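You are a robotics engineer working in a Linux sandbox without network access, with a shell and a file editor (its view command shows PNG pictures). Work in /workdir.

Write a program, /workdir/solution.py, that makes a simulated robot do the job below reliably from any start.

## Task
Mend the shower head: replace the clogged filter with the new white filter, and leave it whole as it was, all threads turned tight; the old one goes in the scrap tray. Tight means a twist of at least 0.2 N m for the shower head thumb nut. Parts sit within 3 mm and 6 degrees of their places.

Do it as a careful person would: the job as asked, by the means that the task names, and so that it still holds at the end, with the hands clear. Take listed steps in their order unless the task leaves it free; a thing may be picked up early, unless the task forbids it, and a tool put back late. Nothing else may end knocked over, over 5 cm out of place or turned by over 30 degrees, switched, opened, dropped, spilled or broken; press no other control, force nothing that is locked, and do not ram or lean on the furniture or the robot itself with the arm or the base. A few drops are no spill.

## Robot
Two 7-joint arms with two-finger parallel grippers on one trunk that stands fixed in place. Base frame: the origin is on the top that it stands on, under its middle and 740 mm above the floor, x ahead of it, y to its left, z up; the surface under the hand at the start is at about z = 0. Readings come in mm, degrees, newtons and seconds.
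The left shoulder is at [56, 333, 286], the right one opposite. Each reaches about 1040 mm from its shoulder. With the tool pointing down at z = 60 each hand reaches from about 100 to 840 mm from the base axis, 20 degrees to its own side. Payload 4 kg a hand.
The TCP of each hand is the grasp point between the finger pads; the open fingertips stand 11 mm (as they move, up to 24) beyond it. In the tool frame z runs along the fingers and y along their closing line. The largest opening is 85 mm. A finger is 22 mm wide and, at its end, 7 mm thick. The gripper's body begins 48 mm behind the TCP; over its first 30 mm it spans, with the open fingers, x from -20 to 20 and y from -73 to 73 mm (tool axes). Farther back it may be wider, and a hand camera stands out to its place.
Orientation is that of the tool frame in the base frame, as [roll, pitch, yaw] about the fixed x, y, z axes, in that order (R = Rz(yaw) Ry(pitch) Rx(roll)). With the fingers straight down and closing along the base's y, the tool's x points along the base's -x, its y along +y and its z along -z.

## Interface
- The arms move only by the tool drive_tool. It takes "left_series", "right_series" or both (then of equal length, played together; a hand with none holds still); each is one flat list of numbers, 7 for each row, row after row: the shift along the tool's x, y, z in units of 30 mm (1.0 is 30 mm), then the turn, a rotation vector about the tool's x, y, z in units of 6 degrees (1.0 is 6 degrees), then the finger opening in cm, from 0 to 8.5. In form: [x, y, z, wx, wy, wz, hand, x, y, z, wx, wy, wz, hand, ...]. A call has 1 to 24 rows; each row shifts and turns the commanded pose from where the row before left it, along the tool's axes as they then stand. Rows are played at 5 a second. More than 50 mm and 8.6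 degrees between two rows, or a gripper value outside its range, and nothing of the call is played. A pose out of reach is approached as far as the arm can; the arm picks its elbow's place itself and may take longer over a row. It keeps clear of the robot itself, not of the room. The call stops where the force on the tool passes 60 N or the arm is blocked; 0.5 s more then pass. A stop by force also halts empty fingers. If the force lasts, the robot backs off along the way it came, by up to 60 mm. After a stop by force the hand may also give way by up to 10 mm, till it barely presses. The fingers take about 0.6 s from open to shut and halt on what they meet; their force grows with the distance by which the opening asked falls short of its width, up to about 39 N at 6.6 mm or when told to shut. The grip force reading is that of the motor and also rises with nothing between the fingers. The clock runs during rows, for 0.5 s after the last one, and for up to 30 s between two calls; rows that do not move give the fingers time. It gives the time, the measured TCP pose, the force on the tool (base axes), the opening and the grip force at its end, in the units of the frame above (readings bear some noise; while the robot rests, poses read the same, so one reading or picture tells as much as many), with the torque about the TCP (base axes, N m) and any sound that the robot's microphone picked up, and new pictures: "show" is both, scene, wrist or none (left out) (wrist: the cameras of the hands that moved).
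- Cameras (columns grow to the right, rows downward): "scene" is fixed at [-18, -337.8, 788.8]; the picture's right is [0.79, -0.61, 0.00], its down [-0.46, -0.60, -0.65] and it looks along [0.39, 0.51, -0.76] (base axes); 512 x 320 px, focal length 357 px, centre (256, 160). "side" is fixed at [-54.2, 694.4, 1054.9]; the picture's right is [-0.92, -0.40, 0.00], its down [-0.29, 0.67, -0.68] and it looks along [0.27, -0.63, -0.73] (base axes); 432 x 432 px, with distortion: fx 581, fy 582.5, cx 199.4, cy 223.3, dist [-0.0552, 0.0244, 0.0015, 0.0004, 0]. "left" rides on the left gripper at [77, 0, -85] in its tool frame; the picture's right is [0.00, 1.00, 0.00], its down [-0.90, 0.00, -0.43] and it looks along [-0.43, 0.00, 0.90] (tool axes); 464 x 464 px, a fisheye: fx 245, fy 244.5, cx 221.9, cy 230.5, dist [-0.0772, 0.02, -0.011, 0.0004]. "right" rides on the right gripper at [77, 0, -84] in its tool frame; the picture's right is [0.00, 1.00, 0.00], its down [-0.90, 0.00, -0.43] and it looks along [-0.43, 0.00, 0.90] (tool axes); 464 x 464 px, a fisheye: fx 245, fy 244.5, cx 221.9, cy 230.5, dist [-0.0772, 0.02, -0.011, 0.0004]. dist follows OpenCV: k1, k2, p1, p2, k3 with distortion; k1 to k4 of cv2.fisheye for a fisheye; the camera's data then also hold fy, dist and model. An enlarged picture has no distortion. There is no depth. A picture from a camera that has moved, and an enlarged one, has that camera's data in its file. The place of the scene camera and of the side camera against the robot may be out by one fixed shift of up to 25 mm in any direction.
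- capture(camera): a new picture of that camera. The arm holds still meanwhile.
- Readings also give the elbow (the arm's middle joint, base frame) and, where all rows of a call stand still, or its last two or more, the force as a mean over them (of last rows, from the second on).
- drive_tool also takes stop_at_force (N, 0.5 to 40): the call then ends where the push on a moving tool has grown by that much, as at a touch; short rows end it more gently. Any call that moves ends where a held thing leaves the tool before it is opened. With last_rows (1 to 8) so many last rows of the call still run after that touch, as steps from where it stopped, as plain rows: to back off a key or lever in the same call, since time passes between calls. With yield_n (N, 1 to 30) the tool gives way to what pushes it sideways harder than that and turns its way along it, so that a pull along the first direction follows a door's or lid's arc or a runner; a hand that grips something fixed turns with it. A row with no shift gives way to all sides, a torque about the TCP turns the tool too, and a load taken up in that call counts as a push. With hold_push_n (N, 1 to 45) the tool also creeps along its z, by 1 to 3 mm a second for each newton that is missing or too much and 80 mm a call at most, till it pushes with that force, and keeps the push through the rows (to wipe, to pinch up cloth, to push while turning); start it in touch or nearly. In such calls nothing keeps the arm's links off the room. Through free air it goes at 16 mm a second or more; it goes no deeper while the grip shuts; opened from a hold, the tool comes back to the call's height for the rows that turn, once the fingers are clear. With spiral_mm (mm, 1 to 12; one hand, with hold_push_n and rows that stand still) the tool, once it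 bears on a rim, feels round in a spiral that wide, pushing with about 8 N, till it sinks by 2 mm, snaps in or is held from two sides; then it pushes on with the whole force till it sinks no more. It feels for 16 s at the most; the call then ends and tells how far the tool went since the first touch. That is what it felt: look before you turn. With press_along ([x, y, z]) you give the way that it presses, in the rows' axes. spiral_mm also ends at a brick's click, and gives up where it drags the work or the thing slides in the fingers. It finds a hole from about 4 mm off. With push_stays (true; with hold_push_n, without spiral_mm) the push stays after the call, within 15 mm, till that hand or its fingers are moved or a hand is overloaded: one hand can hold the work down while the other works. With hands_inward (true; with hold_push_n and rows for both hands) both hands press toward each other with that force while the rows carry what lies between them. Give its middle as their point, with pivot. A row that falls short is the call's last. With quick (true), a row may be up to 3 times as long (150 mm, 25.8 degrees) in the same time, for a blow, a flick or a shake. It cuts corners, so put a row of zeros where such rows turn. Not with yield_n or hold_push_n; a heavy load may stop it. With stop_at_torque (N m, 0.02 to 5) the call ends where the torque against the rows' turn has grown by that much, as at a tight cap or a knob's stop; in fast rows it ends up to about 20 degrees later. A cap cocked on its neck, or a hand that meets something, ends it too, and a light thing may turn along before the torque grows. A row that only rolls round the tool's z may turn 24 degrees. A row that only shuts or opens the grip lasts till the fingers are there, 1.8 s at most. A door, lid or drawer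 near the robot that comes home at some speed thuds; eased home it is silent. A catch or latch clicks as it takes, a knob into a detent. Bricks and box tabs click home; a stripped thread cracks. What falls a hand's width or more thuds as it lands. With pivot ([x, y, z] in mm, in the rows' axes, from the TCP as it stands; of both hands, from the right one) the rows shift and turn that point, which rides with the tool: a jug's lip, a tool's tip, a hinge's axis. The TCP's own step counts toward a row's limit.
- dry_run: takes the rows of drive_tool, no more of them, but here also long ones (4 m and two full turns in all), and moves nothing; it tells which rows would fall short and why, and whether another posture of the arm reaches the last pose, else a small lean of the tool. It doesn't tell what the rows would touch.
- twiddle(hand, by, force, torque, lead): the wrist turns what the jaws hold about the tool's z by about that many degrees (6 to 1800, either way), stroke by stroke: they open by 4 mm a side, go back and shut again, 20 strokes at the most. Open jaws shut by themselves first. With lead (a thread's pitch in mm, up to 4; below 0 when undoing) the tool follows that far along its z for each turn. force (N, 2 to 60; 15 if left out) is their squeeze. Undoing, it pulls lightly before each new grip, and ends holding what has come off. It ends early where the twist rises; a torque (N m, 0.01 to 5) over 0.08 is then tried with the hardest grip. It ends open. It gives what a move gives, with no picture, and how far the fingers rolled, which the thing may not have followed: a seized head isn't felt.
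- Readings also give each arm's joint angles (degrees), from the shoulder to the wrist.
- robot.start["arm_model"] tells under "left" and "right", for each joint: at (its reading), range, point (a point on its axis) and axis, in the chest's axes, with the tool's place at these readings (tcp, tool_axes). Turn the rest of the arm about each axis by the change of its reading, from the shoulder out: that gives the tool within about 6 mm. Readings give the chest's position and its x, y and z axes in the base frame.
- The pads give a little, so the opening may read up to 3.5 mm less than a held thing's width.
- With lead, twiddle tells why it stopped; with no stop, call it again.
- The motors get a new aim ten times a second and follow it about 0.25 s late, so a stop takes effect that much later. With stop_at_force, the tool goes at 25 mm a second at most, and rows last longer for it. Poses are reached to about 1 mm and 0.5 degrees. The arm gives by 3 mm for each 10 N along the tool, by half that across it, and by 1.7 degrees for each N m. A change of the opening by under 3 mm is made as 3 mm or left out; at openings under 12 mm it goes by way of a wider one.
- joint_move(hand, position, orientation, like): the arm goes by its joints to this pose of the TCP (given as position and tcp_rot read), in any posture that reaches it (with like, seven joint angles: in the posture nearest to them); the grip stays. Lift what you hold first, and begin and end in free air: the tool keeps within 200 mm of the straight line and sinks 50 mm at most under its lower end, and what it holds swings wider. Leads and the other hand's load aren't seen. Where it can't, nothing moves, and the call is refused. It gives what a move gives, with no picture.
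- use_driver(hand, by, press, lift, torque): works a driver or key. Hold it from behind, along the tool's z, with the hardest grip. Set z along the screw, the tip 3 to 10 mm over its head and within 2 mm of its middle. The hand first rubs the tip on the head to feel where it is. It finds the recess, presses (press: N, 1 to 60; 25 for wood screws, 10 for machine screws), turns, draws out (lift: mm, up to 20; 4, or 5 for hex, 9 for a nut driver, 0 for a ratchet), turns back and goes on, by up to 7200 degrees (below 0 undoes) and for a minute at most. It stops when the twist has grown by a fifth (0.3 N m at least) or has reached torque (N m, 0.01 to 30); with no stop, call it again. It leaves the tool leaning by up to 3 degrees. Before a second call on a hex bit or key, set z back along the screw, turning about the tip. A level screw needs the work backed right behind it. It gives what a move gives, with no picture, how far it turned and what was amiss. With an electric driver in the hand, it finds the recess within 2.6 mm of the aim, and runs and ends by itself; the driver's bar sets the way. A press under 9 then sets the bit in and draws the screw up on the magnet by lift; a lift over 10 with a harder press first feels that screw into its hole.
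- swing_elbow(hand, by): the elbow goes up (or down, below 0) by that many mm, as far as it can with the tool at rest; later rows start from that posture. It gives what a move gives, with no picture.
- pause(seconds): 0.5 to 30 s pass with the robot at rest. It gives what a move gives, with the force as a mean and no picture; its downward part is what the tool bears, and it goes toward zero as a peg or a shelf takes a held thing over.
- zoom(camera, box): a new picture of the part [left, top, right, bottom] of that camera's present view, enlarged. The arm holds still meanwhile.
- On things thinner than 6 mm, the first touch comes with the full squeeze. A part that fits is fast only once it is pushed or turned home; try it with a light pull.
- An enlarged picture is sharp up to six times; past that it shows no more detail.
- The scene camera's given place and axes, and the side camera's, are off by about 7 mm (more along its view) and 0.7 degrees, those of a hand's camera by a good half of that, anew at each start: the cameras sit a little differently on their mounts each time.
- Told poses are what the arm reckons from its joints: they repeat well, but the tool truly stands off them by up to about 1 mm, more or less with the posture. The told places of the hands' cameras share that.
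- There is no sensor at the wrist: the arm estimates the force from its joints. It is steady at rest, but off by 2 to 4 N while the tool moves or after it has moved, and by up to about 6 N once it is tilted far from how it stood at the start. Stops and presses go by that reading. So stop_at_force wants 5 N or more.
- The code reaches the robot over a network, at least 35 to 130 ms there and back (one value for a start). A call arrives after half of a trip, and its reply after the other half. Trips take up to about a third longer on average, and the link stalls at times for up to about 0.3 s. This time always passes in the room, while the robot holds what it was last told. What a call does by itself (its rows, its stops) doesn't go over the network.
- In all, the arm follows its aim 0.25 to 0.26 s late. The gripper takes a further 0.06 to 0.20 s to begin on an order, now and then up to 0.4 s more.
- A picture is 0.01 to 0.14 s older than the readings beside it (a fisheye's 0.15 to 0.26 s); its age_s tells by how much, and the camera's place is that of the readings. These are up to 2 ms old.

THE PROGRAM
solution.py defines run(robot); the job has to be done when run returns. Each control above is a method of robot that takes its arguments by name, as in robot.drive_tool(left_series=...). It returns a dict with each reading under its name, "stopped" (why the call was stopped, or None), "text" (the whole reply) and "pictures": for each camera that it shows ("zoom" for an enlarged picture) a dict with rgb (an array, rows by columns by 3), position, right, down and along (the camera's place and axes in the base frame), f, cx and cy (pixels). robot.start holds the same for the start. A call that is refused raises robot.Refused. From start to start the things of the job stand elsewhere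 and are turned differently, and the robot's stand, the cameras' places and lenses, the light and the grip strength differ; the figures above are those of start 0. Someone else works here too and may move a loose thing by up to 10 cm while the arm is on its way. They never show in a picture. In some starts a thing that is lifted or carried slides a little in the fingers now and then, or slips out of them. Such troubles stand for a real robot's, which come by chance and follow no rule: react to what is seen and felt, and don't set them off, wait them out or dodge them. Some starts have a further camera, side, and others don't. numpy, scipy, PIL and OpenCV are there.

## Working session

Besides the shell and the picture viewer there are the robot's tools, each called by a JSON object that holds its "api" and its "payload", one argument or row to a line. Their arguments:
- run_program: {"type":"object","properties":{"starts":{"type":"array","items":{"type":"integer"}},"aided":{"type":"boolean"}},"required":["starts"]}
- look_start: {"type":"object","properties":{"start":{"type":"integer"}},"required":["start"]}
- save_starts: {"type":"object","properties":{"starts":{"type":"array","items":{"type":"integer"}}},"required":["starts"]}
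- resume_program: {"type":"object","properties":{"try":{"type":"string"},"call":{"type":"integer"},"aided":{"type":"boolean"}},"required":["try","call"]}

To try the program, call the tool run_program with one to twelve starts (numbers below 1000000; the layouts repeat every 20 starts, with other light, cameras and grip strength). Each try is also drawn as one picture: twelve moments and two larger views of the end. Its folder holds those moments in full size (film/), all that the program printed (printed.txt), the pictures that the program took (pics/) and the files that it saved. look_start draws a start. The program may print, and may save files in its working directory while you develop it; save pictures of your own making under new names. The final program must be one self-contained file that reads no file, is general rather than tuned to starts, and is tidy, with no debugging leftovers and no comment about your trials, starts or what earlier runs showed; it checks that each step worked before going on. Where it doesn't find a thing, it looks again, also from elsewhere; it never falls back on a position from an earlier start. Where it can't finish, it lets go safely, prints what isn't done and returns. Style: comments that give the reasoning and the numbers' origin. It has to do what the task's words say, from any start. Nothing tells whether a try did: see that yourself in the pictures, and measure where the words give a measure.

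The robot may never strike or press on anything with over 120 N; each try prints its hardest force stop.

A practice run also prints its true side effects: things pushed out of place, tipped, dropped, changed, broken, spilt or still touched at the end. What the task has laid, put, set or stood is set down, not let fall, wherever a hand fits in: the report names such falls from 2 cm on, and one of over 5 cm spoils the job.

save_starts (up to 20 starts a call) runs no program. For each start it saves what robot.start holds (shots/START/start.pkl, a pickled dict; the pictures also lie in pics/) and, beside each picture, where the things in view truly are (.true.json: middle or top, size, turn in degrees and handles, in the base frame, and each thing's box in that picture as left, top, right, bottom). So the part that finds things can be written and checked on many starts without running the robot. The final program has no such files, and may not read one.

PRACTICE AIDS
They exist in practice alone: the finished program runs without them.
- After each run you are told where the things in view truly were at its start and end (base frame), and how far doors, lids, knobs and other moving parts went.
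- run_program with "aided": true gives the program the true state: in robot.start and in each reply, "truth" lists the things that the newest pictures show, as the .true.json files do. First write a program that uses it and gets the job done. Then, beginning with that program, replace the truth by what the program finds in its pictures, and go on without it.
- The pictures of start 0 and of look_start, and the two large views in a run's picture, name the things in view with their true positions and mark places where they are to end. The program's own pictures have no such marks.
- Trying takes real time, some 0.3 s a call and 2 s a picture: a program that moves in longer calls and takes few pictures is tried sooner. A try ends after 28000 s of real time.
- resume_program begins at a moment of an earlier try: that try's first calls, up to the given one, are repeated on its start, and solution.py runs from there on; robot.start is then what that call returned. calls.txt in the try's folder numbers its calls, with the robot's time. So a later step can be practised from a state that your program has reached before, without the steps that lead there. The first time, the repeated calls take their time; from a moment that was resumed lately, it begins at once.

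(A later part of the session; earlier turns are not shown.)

```bash
cd /workdir && sed -n 1,420p c_job.py
```

```text
# ------------------------------------------------------------------------- job
TRAVEL = 170.0   # at this height of the TCP the tallest held part clears the head by 13 mm
SURVEY = 330.0   # from here the hand camera sees the whole mat
SHOULDER = np.array([56.0, 333.0])   # the left one; the right one is opposite
FOLDED = 240.0   # low down, the elbow's range lets the hand come this near to the shoulder
NUT_YAWS = (-150.0, 90.0)   # the wrist's free range over the head
STROKE = PITCH * 240 / 360  # the nut's way in one such stroke
# The open gripper as boxes in the tool's axes: x from, x to, half of y (beyond the
# jaws, for the first two) and the underside's height over the TCP.
FINGER_BOXES = ((-11, 11, 12, -24), (-20, 20, 28, 0))
BODY_BOXES = ((-38, 38, 75, 48), (0, 105, 30, 60))   # the body and the camera


def grasp_height(part, foot):
    """The TCP's height with the tips 2 mm over the part's foot, or 18 mm down a tall one."""
    return foot + max(2, part.height - 18) + fingertips(part.width)


class Job:
    def __init__(self, robot):
        self.robot, self.hand = robot, Hand(robot, "left")
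        self.mount = np.zeros(6)
        self.mat = self.mat_tint = self.head = self.tray = self.posture = None
        self.places = {}   # the middle of each part's top face where it was last at rest
        self.held = None   # the part in the fingers
        self.hold = None   # the middle of its top face from the TCP, in the tool's axes

    def steps(self):
        yield "find the head, the tray and the white filter", self.prepare
        for part in (NUT, FACE, WHEEL, LIMITER):
            yield f"take off the {part.name}", partial(self.bring, part, self.park)
        yield "lay the clogged filter in the scrap tray", partial(self.bring, OLD, self.scrap)
        for part in (NEW, LIMITER, WHEEL, FACE):
            yield f"put on the {part.name}", partial(self.bring, part, self.stack)
        yield "screw the thumb nut tight", partial(self.bring, NUT, self.fasten)
        yield "check the head and the tray", self.review

    # ---- looking

    def capture(self, side="left"):
        mount = self.mount if side == "left" else np.zeros(6)
        return View(self.robot.capture(camera=side)["pictures"][side], mount)

    def look(self, points, radius):
        """An enlarged picture of everything within radius of these points."""
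        camera = self.hand.camera(self.mount)
        ring = circle(radius, np.arange(12) * np.pi / 6)
        pixels = camera.project(np.atleast_2d(points)[:, None] + ring).reshape(-1, 2)
        size = camera.told["rgb"].shape[0]
        side = int(min(np.ptp(pixels, axis=0).max() + 2, size))
        left, top = np.clip((pixels.min(0) + pixels.max(0) - side) / 2, 0, size - side)
        box = [int(left), int(top), int(left) + side, int(top) + side]
        return View(self.robot.zoom(camera="left", box=box)["pictures"]["zoom"], self.mount)

    def see(self, part, tops, reach):
        """The part's pose if its top face is within reach of one of these places, else None."""
        tops = np.atleast_2d(tops)
        view = self.look(np.r_[tops, tops - [0, 0, part.height]], part.width / 2 + reach + 4)
        pose, support = fit_rims(view, part.rims, search_rims(view, part.rims, tops, reach))
        # A true fit finds over 0.6 of its edges even with the stud and fingers in the way.
        return pose if support > 0.55 and has_colour(view, part, pose, self.mat_tint) else None

    def along_stud(self, lowest, highest):
        return [np.r_[self.head, z] for z in np.arange(lowest, highest + 1, 2)]

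    def head_is_lifted(self, rims, level):
        """Whether the body has come up with the held part, seen on rims that belong at level."""
        tops = self.along_stud(level, level + 14)
        view = self.look(tops, 34)
        return fit_rims(view, rims, search_rims(view, rims, tops, 1.5))[0][2] > level + 3

    def on_stud(self, top):
        return np.linalg.norm(top[:2] - self.head) < 5 and top[2] > PLATE_TOP

    def surveys(self):
        """Wide pictures from several sides, so that nothing stays hidden behind the head."""
        for x, y in ((-30, -60), (-30, -260), (-30, 160), (70, 0)):
            self.travel(self.mat[:2] + [x, y], z=SURVEY)
            yield self.capture()

    def guesses(self, part):
        """Where to look for a part, the likeliest first, and how far round."""
        on_stud = self.along_stud(seated_top(part), STUD_TOP + part.mouth), 3
        last = self.places.get(part)
        if last is not None:
            yield on_stud if self.on_stud(last) else ([last], 15)
        for view in self.surveys():
            middle = self.mat + [0, 0, part.height]
            for top in likely_places(view, part, middle, MAT_SIZE / 2 + 20, self.mat_tint)[:3]:
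                if np.linalg.norm(top[:2] - SHOULDER) > FOLDED:
                    yield [top], 15
            yield on_stud

    def locate(self, part):
        """Find the part and end with the hand over it; returns the middle of its top face."""
        for tops, reach in self.guesses(part):
            self.travel(tops[0][:2])
            pose = self.see(part, tops, reach)
            if pose is not None:
                self.places[part] = pose[:3]
                return pose[:3]
        raise Mishap(f"the {part.name} is not to be seen")

    def locate_tray(self):
        """Look afresh, since it is loose: from near its last place first, then from above."""
        def views():
            if self.tray is not None:
                self.travel(self.tray[0] - [45, 0])   # so that the fingers hide none of it
                yield self.capture()
            yield from self.surveys()

        for view in views():
            tray = find_tray(view, self.mat, MAT_SIZE / 2 + 100, self.mat_tint)
            if tray is not None:
                self.tray = tray
                return
        raise Mishap("the scrap tray is not to be seen")

    def prepare(self):
        right = Hand(self.robot, "right")
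        views = [View(self.robot.start["pictures"][side], self.mount) for side in ("left", "right")]
        for _ in range(3):
            self.mat = find_mat(views)
            if self.mat is not None:
                break
            for hand in (self.hand, right):
                hand.move(hand.aim + [0, 0, 60])
            views = [self.capture(side) for side in ("left", "right")]
        else:
            raise Mishap("the work mat is not to be seen")

        # The right hand swings about its shoulder to beyond the mat's end, out of the way.
        aside = np.array([450, self.mat[1] - 500, 350])
        old, new = (complex(*(point[:2] - SHOULDER * [1, -1])) for point in (right.aim, aside))
        right.do(right.line(aside, yaw=right.yaw + np.angle(new / old, deg=True)))
        self.take_posture()
        self.find_head()
        self.places = {part: np.r_[self.head, seated_top(part)]
                       for part in (OLD, LIMITER, WHEEL, FACE, NUT)}
        self.locate_tray()
        self.locate(NEW)   # nothing comes apart before the new filter is known to be there

    def find_head(self):
        """Find the brass nut amid the ring of jets, and calibrate the camera on that ring."""
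        for view in self.surveys():
            points = plane(self.mat, MAT_SIZE / 2 - 20, 10)
            self.mat_tint = np.median(view.sample(points)[view.covers(points)], 0)[1:]
            level = np.r_[self.mat[:2], seated_top(FACE)]
            for near in likely_places(view, NUT, level, MAT_SIZE / 2, self.mat_tint)[:3]:
                jets = find_jets(self.look(near, 50), near)
                if jets is not None and self.calibrate_on(jets):
                    return
        raise Mishap("the shower head is not to be seen")

    def calibrate_on(self, first):
        # Turning the wrist parts the camera's shift from the head's place; changing the
        # height parts its tilt from its shift.
        sightings, centre = [first], first.centre
        for x, z, yaw in ((-35, 210, 0), (0, 160, 90), (0, 160, -150), (0, 160, -60), (0, 145, 0)):
            self.travel(centre[:2] + [x, 0], yaw, z)
            jets = find_jets(self.look(centre, 42), centre)
            if jets is not None:
                sightings.append(jets)
                centre = np.mean([jets.centre for jets in sightings[1:]], 0)
        if len(sightings) < 5:
            return False
        mount, head, error = calibrate(sightings)
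        if error < 0.6:   # the arm's own poses scatter by about 0.3 mm
            self.mount, self.head = mount, head
        return error < 0.6

    # ---- getting about

    def take_posture(self):
        """Go high over the mat, always with the same joint angles, for the elbow wanders.

        With the camera on the far side the wrist can turn both ways over the head.
        """
        hand = self.hand
        hand.play(hand.line(np.r_[hand.aim[:2], SURVEY]))
        like = {"like": self.posture} if self.posture else {}
        above = [float(self.mat[0] - 30), float(self.mat[1] - 60), SURVEY]
        reply = self.robot.joint_move(hand="left", position=above, orientation=[180, 0, 0], **like)
        hand.read(reply, anew=True)
        self.posture = self.posture or reply["left_joint angles"]

    def travel(self, xy, yaw=0.0, z=TRAVEL):
        """Up, round, across and down."""
        hand = self.hand
        level = max(z, TRAVEL)
        rows = hand.line(np.r_[hand.aim[:2], level], 25) if hand.aim[2] < level - 1 else []
        hand.go(rows + hand.roll(yaw) + hand.line(np.r_[xy, level]))
        if z < level:
            hand.move_to_level(z)

    def obstacles(self, but):
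        """All that stands about, as upright cylinders: x, y, radius and top."""
        rows = [(*self.head, 30, seated_top(NUT)), (*self.head, 50, HOLDER_TOP)]
        rows += [(*top[:2], part.width / 2, top[2])
                 for part, top in self.places.items() if part is not but]
        middle, bearing = self.tray
        grid = plane([0, 0, 0], 1, 0.1)
        rim = grid[abs(grid).max(-1) > 0.85][:, :2] * TRAY_SIZE / 1.8
        rows += [(*xy, 0, TRAY_RIM) for xy in rim @ rotation([0, 0, bearing])[:2, :2].T + middle]
        # The leaflet leans back by 36 degrees from just behind the mat's far edge.
        rows += [(self.mat[0] + MAT_SIZE[0] / 2 + 0.7 * z, self.mat[1] + y, 0, z)
                 for z in (15, 40, 70, 100, 130) for y in range(-240, 241, 15)]
        return np.array(rows)

    def clearance(self, obstacles, part, foot, yaw):
        """The least gap to the obstacles when the open hand is round the part at foot."""
        x, y = ((obstacles[:, :2] - foot[:2]) @ rotation([0, 0, yaw])[:2, :2]).T
        jaw, z = part.width / 2 + 9, grasp_height(part, foot[2])
        boxes = [(a, b, jaw + half, under) for a, b, half, under in FINGER_BOXES] + list(BODY_BOXES)
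        gap = np.inf
        for a, b, half, under in boxes:
            gaps = np.hypot(x - np.clip(x, a, b), np.maximum(abs(y) - half, 0)) - obstacles[:, 2]
            gap = min(gap, gaps[obstacles[:, 3] > z + under - 5].min(initial=np.inf))
        return gap

    def free_spot(self, part):
        """The spot on the mat nearest to the head that leaves room for the hand."""
        obstacles = self.obstacles(part)
        spots = plane(self.mat, MAT_SIZE / 2 - 50, 10).reshape(-1, 3)
        # The half of the mat without the tray comes first.
        side = np.sign(self.head[1] - self.tray[0][1])
        cost = np.linalg.norm(spots[:, :2] - self.head - [40, 100 * side], axis=1)
        for spot in spots[np.argsort(cost)]:
            room = np.linalg.norm(obstacles[:, :2] - spot[:2], axis=1) - obstacles[:, 2]
            # It has to stay within reach even if someone moves it by 10 cm.
            if (room.min() > 65 and np.linalg.norm(spot[:2] - SHOULDER) > FOLDED + 100
                    and self.clearance(obstacles, part, spot, 0) > 20):
                return spot
        raise Mishap("there is no room on the mat")

    # ---- taking and leaving

    def bring(self, part, deliver):
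        """Fetch the part and deliver it; after a mishap, free the hand and begin again."""
        for attempts_left in reversed(range(6)):
            try:
                self.fetch(part)
                return deliver()
            except Mishap as mishap:
                if not attempts_left:
                    raise
                print(f"Trying the {part.name} again: {mishap}")
                self.let_go()
                self.take_posture()

    def holding(self):
        # The jaws are told 13 mm less than the part's width; the pads give by 3.5 at most.
        return self.held is not None and abs(self.hand.width - self.held.width) < 4.5

    def held_top(self):
        return self.hand.at + self.hand.axes @ self.hold

    def level_for(self, top):
        """The TCP's height at which the held part's top face is at that height."""
        return top + self.hold[2]

    def inspect(self):
        """See how the part sits in the fingers now, for it may have slid."""
        if not self.holding():
            raise Mishap("it is not in the fingers")
        pose = self.see(self.held, self.held_top() + np.outer(range(-6, 5, 2), [0, 0, 1]), 5)
        if pose is None:
            raise Mishap("it has shifted in the fingers")
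        self.hold = self.hand.axes.T @ (pose[:3] - self.hand.at)
        return pose

    def fetch(self, part):
        hand = self.hand
        top = self.locate(part)
        foot, yaw = top[2] - part.height, 0
        if self.on_stud(top):
            foot = part.seat if foot < part.seat + 2 else foot
        else:
            # Turns of 30 degrees keep the wheel's vanes and the nut's flats as they were.
            obstacles, foot = self.obstacles(part), max(foot, MAT_TOP)
            yaw = max(range(-120, 91, 30), key=lambda yaw: min(
                self.clearance(obstacles, part, np.r_[top[:2], foot], yaw), 15) - abs(yaw) / 100)
        level = grasp_height(part, foot)
        hand.go(hand.fingers(part.width + 18) + hand.roll(yaw)
                + hand.line(np.r_[top[:2], level + max(30, part.height)]))
        top = self.see(part, top, 6)   # a last look, from near
        if top is None:
            raise Mishap("it has been moved")
        hand.move(np.r_[top[:2], level], 5, stop_at_force=20)
        hand.settle(np.r_[top[:2], level])
        self.shut_on(part, foot)
        if self.on_stud(top):
            self.draw_off()
        else:
            hand.move_to_level(level + 15, 8)
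        self.inspect()

    def shut_on(self, part, foot):
        hand = self.hand
        hand.do(hand.fingers(part.width - 13))
        self.held, self.hold = part, np.array([0, 0, hand.at[2] - foot - part.height])
        if not self.holding():
            raise Mishap("the fingers did not close on it")

    def draw_off(self):
        """Bring the gripped part up clear of the stud."""
        if self.held is NUT:
            self.unscrew()
        elif self.held in (OLD, NEW):
            self.twist_off()
        self.hand.move_to_level(self.level_for(STUD_TOP + 8 + self.held.height), 8)

    def twist_off(self):
        """The filter grips the stud harder than the loose body weighs, so a straight pull
        would lift the body out of its holder. Twisting turns that friction sideways."""
        hand = self.hand
        hand.do(hand.roll(-45, step=12))
        for _ in range(16):
            lifted = self.head_is_lifted(PLATE_RIMS, PLATE_TOP)
            if not lifted and self.held_top()[2] - self.held.height > STUD_TOP - 5:
                return
            # A lifted body sinks back under twisting alone; its socket is 17 mm deep.
            rise = 0 if lifted else 4
            hand.do(hand.roll(45, rise, 12) + hand.roll(-45, rise, 12))
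        hand.press(self.level_for(seated_top(self.held)), step=4)
        raise Mishap("it does not come off the stud")

    def release(self):
        hand = self.hand
        if self.holding():
            self.places[self.held] = self.held_top()
        opening = self.held.width + 12 if self.held else hand.opening
        self.held = None
        hand.do(hand.fingers(opening))
        hand.move_to_level(max(hand.aim[2], TRAVEL), 20)

    def set_down(self, spot, yaw=0.0):
        """Lower the held part till it bears on the surface at spot, and let it go there."""
        hand, height = self.hand, self.held.height
        self.travel(spot[:2] - (upright(yaw) @ self.hold)[:2], yaw)
        hand.move_to_level(self.level_for(spot[2] + height + 45), 25)
        hand.move_to_level(self.level_for(spot[2] + height + 10), 5, stop_at_force=20)
        hand.press(self.level_for(spot[2] + height - 2), step=3)
        if not self.holding():
            raise Mishap("it is not in the fingers")
        self.release()

    def park(self):
        part = self.held
        self.set_down(self.free_spot(part))
        self.locate(part)

    def let_go(self):
        """Free the hand: a part on the stud stays there, any other is set down on the mat."""
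        if self.holding():
            top = self.held_top()
            if not (self.on_stud(top) and top[2] - self.held.mouth < STUD_TOP - 1.5):
                try:
                    return self.set_down(self.free_spot(self.held))
                except Mishap:
                    if self.holding():
                        raise
        self.release()

    def in_tray(self):
        self.locate_tray()
        middle, bearing = self.tray
        offset = (self.locate(OLD)[:2] - middle) @ rotation([0, 0, bearing])[:2, :2]
        return np.all(abs(offset) < TRAY_SIZE / 2 - 15)

    def scrap(self):
        self.locate_tray()
        self.inspect()
        middle, bearing = self.tray
        self.set_down(np.r_[middle, TRAY_FLOOR], (bearing + 90) % 180 - 90)   # jaws lengthwise
        if not self.in_tray():
            raise Mishap("it is not in the tray")

    # ---- building up

    def find_tip(self, offset):
        """The stud's tip, seen past the held part; the body has a millimetre of play."""
        self.travel(self.head + offset)
        guess = np.r_[self.head, STUD_TOP]
        view = self.look(guess, 16)
        pose, support = fit_rims(view, TIP_RIMS, search_rims(view, TIP_RIMS, guess, 4), firm=30)
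        return pose[:3] if support > 0.5 else None

    def bring_over(self, tip):
        """Put the mouth of the held part's bore right over the tip, at the present height."""
        pose = self.inspect()
        # A bore of 9.1 mm on a stud of 8 binds at about 5 degrees.
        if np.hypot(*pose[3:]) > 3.5:
            raise Mishap("it sits askew in the fingers")
        mouth = posed(np.array([0, 0, -self.held.mouth]), pose)
        self.hand.settle(self.hand.at + np.r_[(tip - mouth)[:2], 0])

    def enter(self):
        """Lead the held part's bore onto the stud."""
        hand, part = self.hand, self.held
        for offset in ([-35, 0], [-25, 0], [-45, 10], [-35, -10]):
            tip = self.find_tip(offset)
            if tip is None:
                continue
            self.bring_over(tip)
            hand.move_to_level(self.level_for(STUD_TOP + 6 + part.height), 8)
            hand.press(self.level_for(STUD_TOP + 5 + part.mouth), step=8)
            self.bring_over(tip)
            hand.press(self.level_for(STUD_TOP - 7 + part.mouth))
            # The nut meets its thread 3 mm down the tip; a miss ends on top of the tip.
            if self.held_top()[2] - part.mouth < STUD_TOP - 1.5:
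                return
        raise Mishap("it does not go onto the stud")

    def seated(self, part):
        top = self.locate(part)
        return self.on_stud(top) and abs(top[2] - seated_top(part)) < 2
```

```bash
cd /workdir && sed -n 421,900p c_job.py
```

```text
    def stack(self):
        hand, part = self.hand, self.held
        self.enter()
        # The filter is a push fit and gets up to 25 N; the others slide.
        hand.press(self.level_for(seated_top(part) - 2), step=5, give=8 if part is NEW else 2.5)
        hand.move_to_level(hand.at[2] - 0.5)   # ease off, or the hand would sink as it opens
        self.release()
        if not self.seated(part):
            raise Mishap("it is not down on its seat")

    # ---- the nut

    def take_nut(self, foot, yaw):
        hand = self.hand
        self.held = None
        hand.do(hand.fingers(NUT.width + 9) + hand.roll(yaw)
                + hand.line(np.r_[self.head, grasp_height(NUT, foot)]))
        self.shut_on(NUT, foot)

    def unscrew(self):
        """Turn the nut off, stroke by stroke.

        A nut that is off its thread may topple from opening jaws, so near the thread's end
        a trial lift comes before each new grip. The loose head is too light to be felt.
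        """
        hand = self.hand
        for _ in range(20):
            hand.do(hand.roll(NUT_YAWS[1], STROKE))
            foot = max(self.inspect()[2] - NUT.height, NUT.seat)
            if foot > THREAD_START - 2:
                hand.move(hand.aim + [0, 0, 6], 3)
                if not self.head_is_lifted(FACE.rims, seated_top(FACE)):
                    return
                hand.move(hand.aim - [0, 0, 6], 3)
            self.take_nut(foot, NUT_YAWS[0])
        raise Mishap("it does not come off the thread")

    def fasten(self):
        hand = self.hand
        self.enter()
        # A little back first, so that the nut lies square in the thread's start.
        hand.do(hand.roll(NUT_YAWS[1]))
        for stroke in range(16):
            # Going down a little faster than the thread keeps about 2 N on the nut.
            hand.play(hand.roll(NUT_YAWS[0], -STROKE - 0.6) + hand.wait(), stop_at_torque=0.35)
            foot = self.inspect()[2] - NUT.height
            if foot < NUT.seat + 1.6:
                return self.tighten()
            if stroke == 5 and foot > THREAD_START - 1.5:
                break
            self.take_nut(foot, NUT_YAWS[1])
        raise Mishap("it does not run down the thread")

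    def bears_twist(self):
        """Whether the nut stands a twist that is safely over the 0.2 N m asked for.

        The wrist's torque estimate wanders by 0.2 N m as the arm moves. But when the jaws
        open the arm stays put, so the drop in the reading is what the nut really bore.
        """
        hand = self.hand
        self.take_nut(NUT.seat + 0.5, 30)
        slack = hand.twist
        for yaw in range(21, 10, -2):   # the first 6 degrees only take up the holder's play
            hand.do(hand.roll(yaw, step=4) + hand.wait())
            if hand.twist - slack > 0.36:
                break
        loaded, self.held = hand.twist, None
        hand.do(hand.fingers(NUT.width + 9) + hand.wait(2))
        return loaded - hand.twist > 0.27

    def tighten(self):
        self.places[NUT] = np.r_[self.head, seated_top(NUT)]
        for _ in range(6):
            self.take_nut(NUT.seat + 0.5, 30)
            reply = self.robot.twiddle(hand="left", by=720, torque=0.35, lead=PITCH)
            self.hand.read(reply, anew=True)
            if self.bears_twist():
                self.release()
                if not self.seated(NUT):
                    raise Mishap("it is tight before it is home")
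                return
        raise Mishap("it does not get tight")

    def review(self):
        if not self.in_tray():
            self.bring(OLD, self.scrap)
        self.travel(self.head - [0, 60], z=SURVEY)


def run(robot):
    job = Job(robot)
    steps = list(job.steps())
    for done, (_, step) in enumerate(steps):
        try:
            step()
        except (Mishap, robot.Refused) as trouble:
            print(f"Stopped: {trouble}")
            try:
                job.let_go()
            except (Mishap, robot.Refused) as more:
                print(f"The hand could not be freed: {more}")
            print("Not done: " + "; ".join(name for name, _ in steps[done:]))
            return
    print("Done: the white filter is in, the nut is tight and the clogged filter is in the tray.")
```

```bash
cd /workdir && cat p12.py && sed -n 1,40p p8.py && cat lg.py && ls && ls runs 2>/dev/null | tail -30
```

```text
from p8 import *
import a_vision as A, inspect, re
src=inspect.getsource(A.find_jets).replace('JETS // 2','10').replace('< 0.12','< 0.15');exec(src,A.__dict__)
def height(jets):
    sp=2*np.pi/JETS;phase=np.angle(np.exp(1j*JETS*jets.angles).sum())/JETS
    ang=np.round((jets.angles-phase)/sp)*sp
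    f=lambda x:(jets.view.project(circle(JET_RADIUS,ang+x[3])+x[:3])-jets.pixels).ravel()/jets.view.scale(jets.centre)
    r=least_squares(f,np.r_[jets.centre,phase],loss='soft_l1',f_scale=0.3)
    return r.x[:3],r.fun.std()
out={}
for d in sorted(glob.glob('runs/01[01]*')):
    for e in pickle.load(open(d+'/log.pkl','rb')):
        if 'unscrew' in e['tag'] and e['fits'] and e['fits'][0][0]=='spray face':
            t=[t for t in e['truth'] if 'spray' in t['name']]
            j=A.find_jets(view(e),np.r_[e['head'],101])
            tz=np.mean(t[0]['foot_top_z'])+20
            out.setdefault(d[5:],[]).append('%.1f>%s'%(tz,'None' if j is None else '%.1f(%d)'%(height(j)[0][2],len(j.angles))))
for k,v in out.items(): print(k,*v[:12])
print()
for d in sorted(glob.glob('runs/011*')):
    print(d,*['%s>%.1f'%([t['foot_top_z'][0]+52 for t in e['truth'] if 'body' in t['name']],e['fits'][0][1][2]) for e in pickle.load(open(d+'/log.pkl','rb')) if 'twist_off' in e['tag'] and e['fits']])
import pickle,sys,glob
from a_vision import *
np.set_printoptions(suppress=True,precision=2,linewidth=200)
def pic(e):
    p=dict(e['pic']);p['rgb']=cv2.imdecode(np.frombuffer(p.pop('png'),np.uint8),1)[...,::-1];return p
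def view(e): return View(pic(e),e['mount'])
def tint(v,part,pose,mt):
    angles = np.linspace(0, 2 * np.pi, 40, endpoint=False)
    rings = [circle(r, angles) for r in np.linspace(6.5, min(part.rims[0].radius, 17) - 1.5, 5)]
    return np.median(v.sample(posed(np.stack(rings), pose)), (0, 1))[1:] - mt
P={p.name:p for p in MATT+SHINY}
if __name__=='__main__':
    st={};fal={}
    for d in sorted(glob.glob('runs/'+sys.argv[1]+'*')):
        for e in pickle.load(open(d+'/log.pkl','rb')):
            for name,pose,sup in e['fits']:
                if name not in P: continue
                best=None
                for t in e['truth'] or []:
                    for nm in ([name] if 'filter' not in name else ['white filter','clogged filter']):
                        if nm in t['name'] and 'centre' in t and np.linalg.norm(np.array(t['centre'][:2])-pose[:2])<4 and abs(t['foot_top_z'][1]-pose[2])<4: best=nm,t
                if best is None: fal.setdefault(name,[]).append(sup);continue
                where='stud' if np.linalg.norm(pose[:2]-e['head'])<5 and pose[2]<130 else 'mat' if pose[2]<best[1]['foot_top_z'][1]-best[1]['foot_top_z'][0]+16 else 'air'
                st.setdefault((best[0],where,e['tag'][-3]),[]).append(np.r_[tint(view(e),P[best[0]],pose,e['tint']),sup,pose[2]-best[1]['foot_top_z'][1]])
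    for k in sorted(st):
        a=np.array(st[k]);print('%-45s'%str(k),len(a),'min',a.min(0),'max',a.max(0))
    for k in fal: print('false',k,np.sort(fal[k])[::-1][:8])
import sys,re,os
d=f'runs/{sys.argv[1]}';f=d+'/log.txt' if os.path.exists(d+'/log.txt') else d+'/printed.txt'
lines=open(f).read().split('\n');a,b=(int(sys.argv[2]),int(sys.argv[3])) if len(sys.argv)>3 else (0,10**9)
pat=sys.argv[4] if len(sys.argv)>4 else (sys.argv[2] if len(sys.argv)==3 else '')
n=0;prev={}
for l in lines:
    m=re.match(r'\s*#(\d+)',l)
    if m:n=int(m[1])
    l=re.sub(r'\["left joints allow[^"]*"(, )?','[',l).replace('[]','')
    if 'truth:' in l:
        items={re.sub(r' \[.*','',x.strip()):x.strip() for x in l.split('truth:')[1].split('|')}
        ch=[v for k,v in items.items() if prev.get(k)!=v];prev.update(items)
        if not ch: continue
        l='      T: '+' | '.join(ch).replace('.0','')
    if a<=n<=b and re.search(pat,l): print(re.sub(' +',' ',l)[:230])
a_vision.py
b_hand.py
c1.py
c_job.py
clean.py
d_dev.py
lg.py
lib0.py
lib1.py
lm.py
mk.sh
mock.py
mont.py
p0.py
p1.py
p10.py
p11.py
p12.py
p13.py
p14.py
p2.py
p3.py
p4.py
p5.py
p6.py
p7.py
p8.py
p9.py
pics
runs
shots
solution.py
start0
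t1.py
t2.py
t3.py
t4.py
t5.py
t6.py
t7.py
t8.py
v0.py
v1.py
v2.py
005_start18
005_start19
005_start5
006_start18
006_start19
006_start5
006_start7
007_start7
008_start7
009_start10
009_start2
009_start7
010_start0
010_start1
010_start19
010_start3
010_start5
010_start9
011_start10
011_start11
011_start12
011_start13
011_start14
011_start15
011_start16
011_start2
011_start4
011_start6
011_start7
011_start8
```

```bash
cd /workdir && cat p13.py p14.py; cat mock.py; cat p11.py; cat lm.py
```

```text
from p8 import *
from lm import sheet
L=pickle.load(open('runs/011_start4/log.pkl','rb'))
it=[(str(e['n'])+e['tag'][-3],np.clip(pic(e)['rgb']*1.2,0,255).astype(np.uint8)) for e in L if 328<=e['n']<=350]
sheet(it[:8],'pics/a.png',4,400)
print([e['truth'] for e in L if 336<=e['n']<=342][-1])
from p8 import *
from lm import sheet
import a_vision as A
e=[e for e in pickle.load(open('runs/011_start11/log.pkl','rb')) if e['n']==84][0]
v=view(e);near=np.r_[e['head'],101]
step=.2;points=plane(near,45,step);shade=blur(v.sample(points)[...,0],3)
i, j = np.add(np.nonzero((shade == cv2.erode(shade, np.ones((11, 11))))[12:-12, 12:-12]), 12)
di, dj = np.round(circle(11, np.arange(12) * np.pi / 6).T[:2]).astype(int)
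depth = np.sort(shade[i[:, None] + di, j[:, None] + dj], 1)[:, 1] - shade[i, j]
im=cv2.cvtColor(cv2.normalize(shade,None,0,255,cv2.NORM_MINMAX).astype(np.uint8),cv2.COLOR_GRAY2RGB)
for k in np.argsort(-depth)[:50]:
    if depth[k]>.1: cv2.circle(im,(int(j[k]),int(i[k])),6,(255,0,0),1)
print(np.sort(depth)[::-1][:50])
sheet([('a',pic(e)['rgb'].copy()),('b',im)],'pics/a.png',2,464)
"""Kinematic mock: checks row limits and the program's logic, with vision replaced by the model's truth."""
import sys,pickle,json,glob,numpy as np
from scipy.spatial.transform import Rotation as Rot
import clean as S
np.set_printoptions(suppress=True,precision=1)
class Refused(Exception): pass
class R:
    Refused=Refused
    def __init__(s,i):
        s.start=pickle.load(open(f'shots/{i}/start.pkl','rb'));T={}
        for f in glob.glob(f'shots/{i}/pics/*.true.json'):
            for t in json.load(open(f))['things']:
                if 'centre' in t: T[t['name']]=np.array(t['centre'])
        s.H=T['shower head thumb nut'][:2];s.tray=T['scrap tray'][:2]
        s.top={p:np.r_[s.H,S.seated_top(p)] for p in S.MATT+S.SHINY};s.top[S.NEW]=T['white filter']+[0,0,6]
        s.p={k:np.array(s.start[k+'_position']) for k in('left','right')};s.at=dict(s.p)
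        s.R={k:Rot.from_euler('xyz',s.start[k+'_tcp_rot'],degrees=True).as_matrix() for k in s.p}
        s.w=85.;s.held=None;s.t=0;s.n=0;s.pics=0;s.M=0
    def rep(s,stopped=None):
        d=dict(stopped=stopped,clock=s.t,text='')
        for k in s.p:
            d[k+'_position']=list(s.at[k].round(1));d[k+'_tcp_rot']=list(Rot.from_matrix(s.R[k]).as_euler('xyz',degrees=True).round(1))
            d[k+'_width']=s.held.width-.5 if s.held else s.w;d[k+'_moment']=[0,0,s.M if s.held else 0];d[k+'_contact_force']=[0,0,0];d[k+'_grip_force']=0;d[k+'_joint angles']=[0]*7
        return d
    def floor(s,part,xy):
        if np.linalg.norm(xy-s.H)<5: return s.nutfoot if part is S.NUT else part.seat
        return 13 if np.linalg.norm(xy-s.tray)<30 else 9
    nutfoot=101.
    def drive_tool(s,left_series=None,right_series=None,**kw):
        k='left' if left_series else 'right';rows=np.reshape(left_series or right_series,(-1,7));assert 1<=len(rows)<=24;s.n+=1;s.t+=.6
        for r in rows:
            d,w=r[:3]*30,r[3:6]*6;s.t+=.2
            rollonly=np.hypot(*w[:2])<1e-3 and np.linalg.norm(d)<1.51
            assert np.linalg.norm(d)<=50 and np.linalg.norm(w)<=(24.0001 if rollonly else 8.6) and 0<=r[6]<=8.5,(d,w)
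            s.p[k]=s.p[k]+s.R[k]@d;s.R[k]=s.R[k]@Rot.from_rotvec(w,degrees=True).as_matrix();s.at[k]=s.p[k].copy()
            if k=='right':continue
            if abs(s.w-r[6]*10)>1:s.t+=.6
            s.w=r[6]*10
            if s.held and s.w>s.held.width: s.held=None
            if not s.held:
                for p,t in s.top.items():
                    if np.linalg.norm(t[:2]-s.p[k][:2])<6 and abs(S.grasp_height(p,t[2]-p.height)-s.p[k][2])<4 and s.w<p.width: s.held=p;s.off=t-s.p[k]
            else:
                t=s.p[k]+s.off
                if s.held is S.NUT and np.linalg.norm(t[:2]-s.H)<5 and t[2]-14<110.5:
                    s.nutfoot=min(109,s.nutfoot-w[2]/360*1.25);s.M=s.M*(abs(w[2])<.01)
                    if s.nutfoot<101: s.nutfoot=101;s.M=.4
                    if s.nutfoot<109: t[2]=s.nutfoot+14
                t[2]=max(t[2],s.floor(s.held,t[:2])+s.held.height);s.top[s.held]=t;s.at[k]=t-s.off
        return s.rep()
    def joint_move(s,hand,position,orientation,like=None):
        s.p[hand]=np.array(position);s.at[hand]=s.p[hand];s.R[hand]=Rot.from_euler('xyz',orientation,degrees=True).as_matrix();s.t+=9;return s.rep()
    def twiddle(s,**kw): s.nutfoot=101;s.top[S.NUT][2]=115;s.held=None;s.w=36;s.t+=25;return s.rep('tight')
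    def zoom(s,camera,box):
        assert 0<=box[0]<box[2]<=464 and 0<=box[1]<box[3]<=464,box;s.pics+=1
        return dict(pictures=dict(zoom=s.start['pictures']['left']))
    def capture(s,camera): s.pics+=1;return dict(pictures=s.start['pictures'])
def go(i):
    r=R(i)
    def see(job,part,tops,reach):
        tops=np.atleast_2d(tops);job.look(np.r_[tops,tops-[0,0,part.height]],part.width/2+reach+4)
        t=r.top[part];return np.r_[t,0,0] if np.linalg.norm(tops-t,axis=1).min()<reach+2 else None
    def find_head(job):
        next(job.surveys());job.head=r.H;job.mat_tint=np.zeros(2)
        for x,z,yaw in((-35,210,0),(0,160,90),(0,160,-150),(0,160,-60),(0,145,0)): job.travel(r.H+[x,0],yaw,z);job.look(np.r_[r.H,101],42)
    S.Job.see=see;S.Job.find_head=find_head
    S.find_tray=lambda *a:(r.tray,180.);S.likely_places=lambda v,p,*a:[r.top[p]]
    S.search_rims=lambda v,rims,g,reach:np.atleast_2d(g)[0];S.fit_rims=lambda v,rims,t,firm=0:(np.r_[t,0,0],.9)
    old=S.Job.free_spot
    def fs(job,part): q=old(job,part);spots.append(q[:2]-r.H);return q
    spots=[];S.Job.free_spot=fs
    S.run(r);S.Job.free_spot=old
    print(i,r.H,'t %.0f calls %d pics %d'%(r.t,r.n,r.pics),spots,{p.name:t[2].round(1) for p,t in r.top.items()} if i==0 else '')
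for i in (0,1,5,9,19,3): go(i)
from p8 import *
from lm import sheet
import a_vision as A
def draw(v,rims,pose,tag):
    im=np.clip(v.told['rgb']*1.2,0,255).astype(np.uint8)
    for (u,w) in trace(v,rims,pose)[1]: cv2.circle(im,(int(u*8),int(w*8)),8,(0,255,255),-1,cv2.LINE_AA,3)
    return tag,im
if __name__=='__main__':
    items=[]
    for d in sorted(glob.glob('runs/011*')):
        for e in pickle.load(open(d+'/log.pkl','rb')):
            if 'head_is_lifted' in e['tag'] and 'unscrew' in e['tag']:
                t=[t for t in e['truth'] if 'spray' in t['name']]
                name,pose,sup=e['fits'][0]
                print(d,e['n'],t and t[0]['foot_top_z'][0]+40,pose,round(sup,2))
                if d[-2:] in('12','14') : items.append(draw(view(e),FACE.rims,pose,d[-7:]+' %s'%t[0]['foot_top_z']))
    sheet(items[:6],'pics/a.png',3,464)
import sys,pickle,numpy as np
from PIL import Image,ImageDraw
def sheet(items,out,cols=6,cell=320):
    rows=(len(items)+cols-1)//cols
    im=Image.new('RGB',(cols*cell,rows*cell))
    for i,(tag,rgb) in enumerate(items):
        a=Image.fromarray(np.asarray(rgb));s=cell/max(a.size);a=a.resize((int(a.width*s),int(a.height*s)),Image.LANCZOS)
        ImageDraw.Draw(a).text((3,3),tag,fill=(255,255,0))
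        im.paste(a,((i%cols)*cell,(i//cols)*cell))
    im.save(out)
if __name__=='__main__':
    L=pickle.load(open(sys.argv[1]+'/log.pkl','rb'))
    idx=eval(sys.argv[2]) if len(sys.argv)>2 else range(len(L))
    idx=[i for i in idx if i<len(L)]
    sheet([(f"{i} {L[i]['tag']}",L[i]['pic']['rgb']) for i in idx],'pics/a.png',*[int(a) for a in sys.argv[3:]])
```

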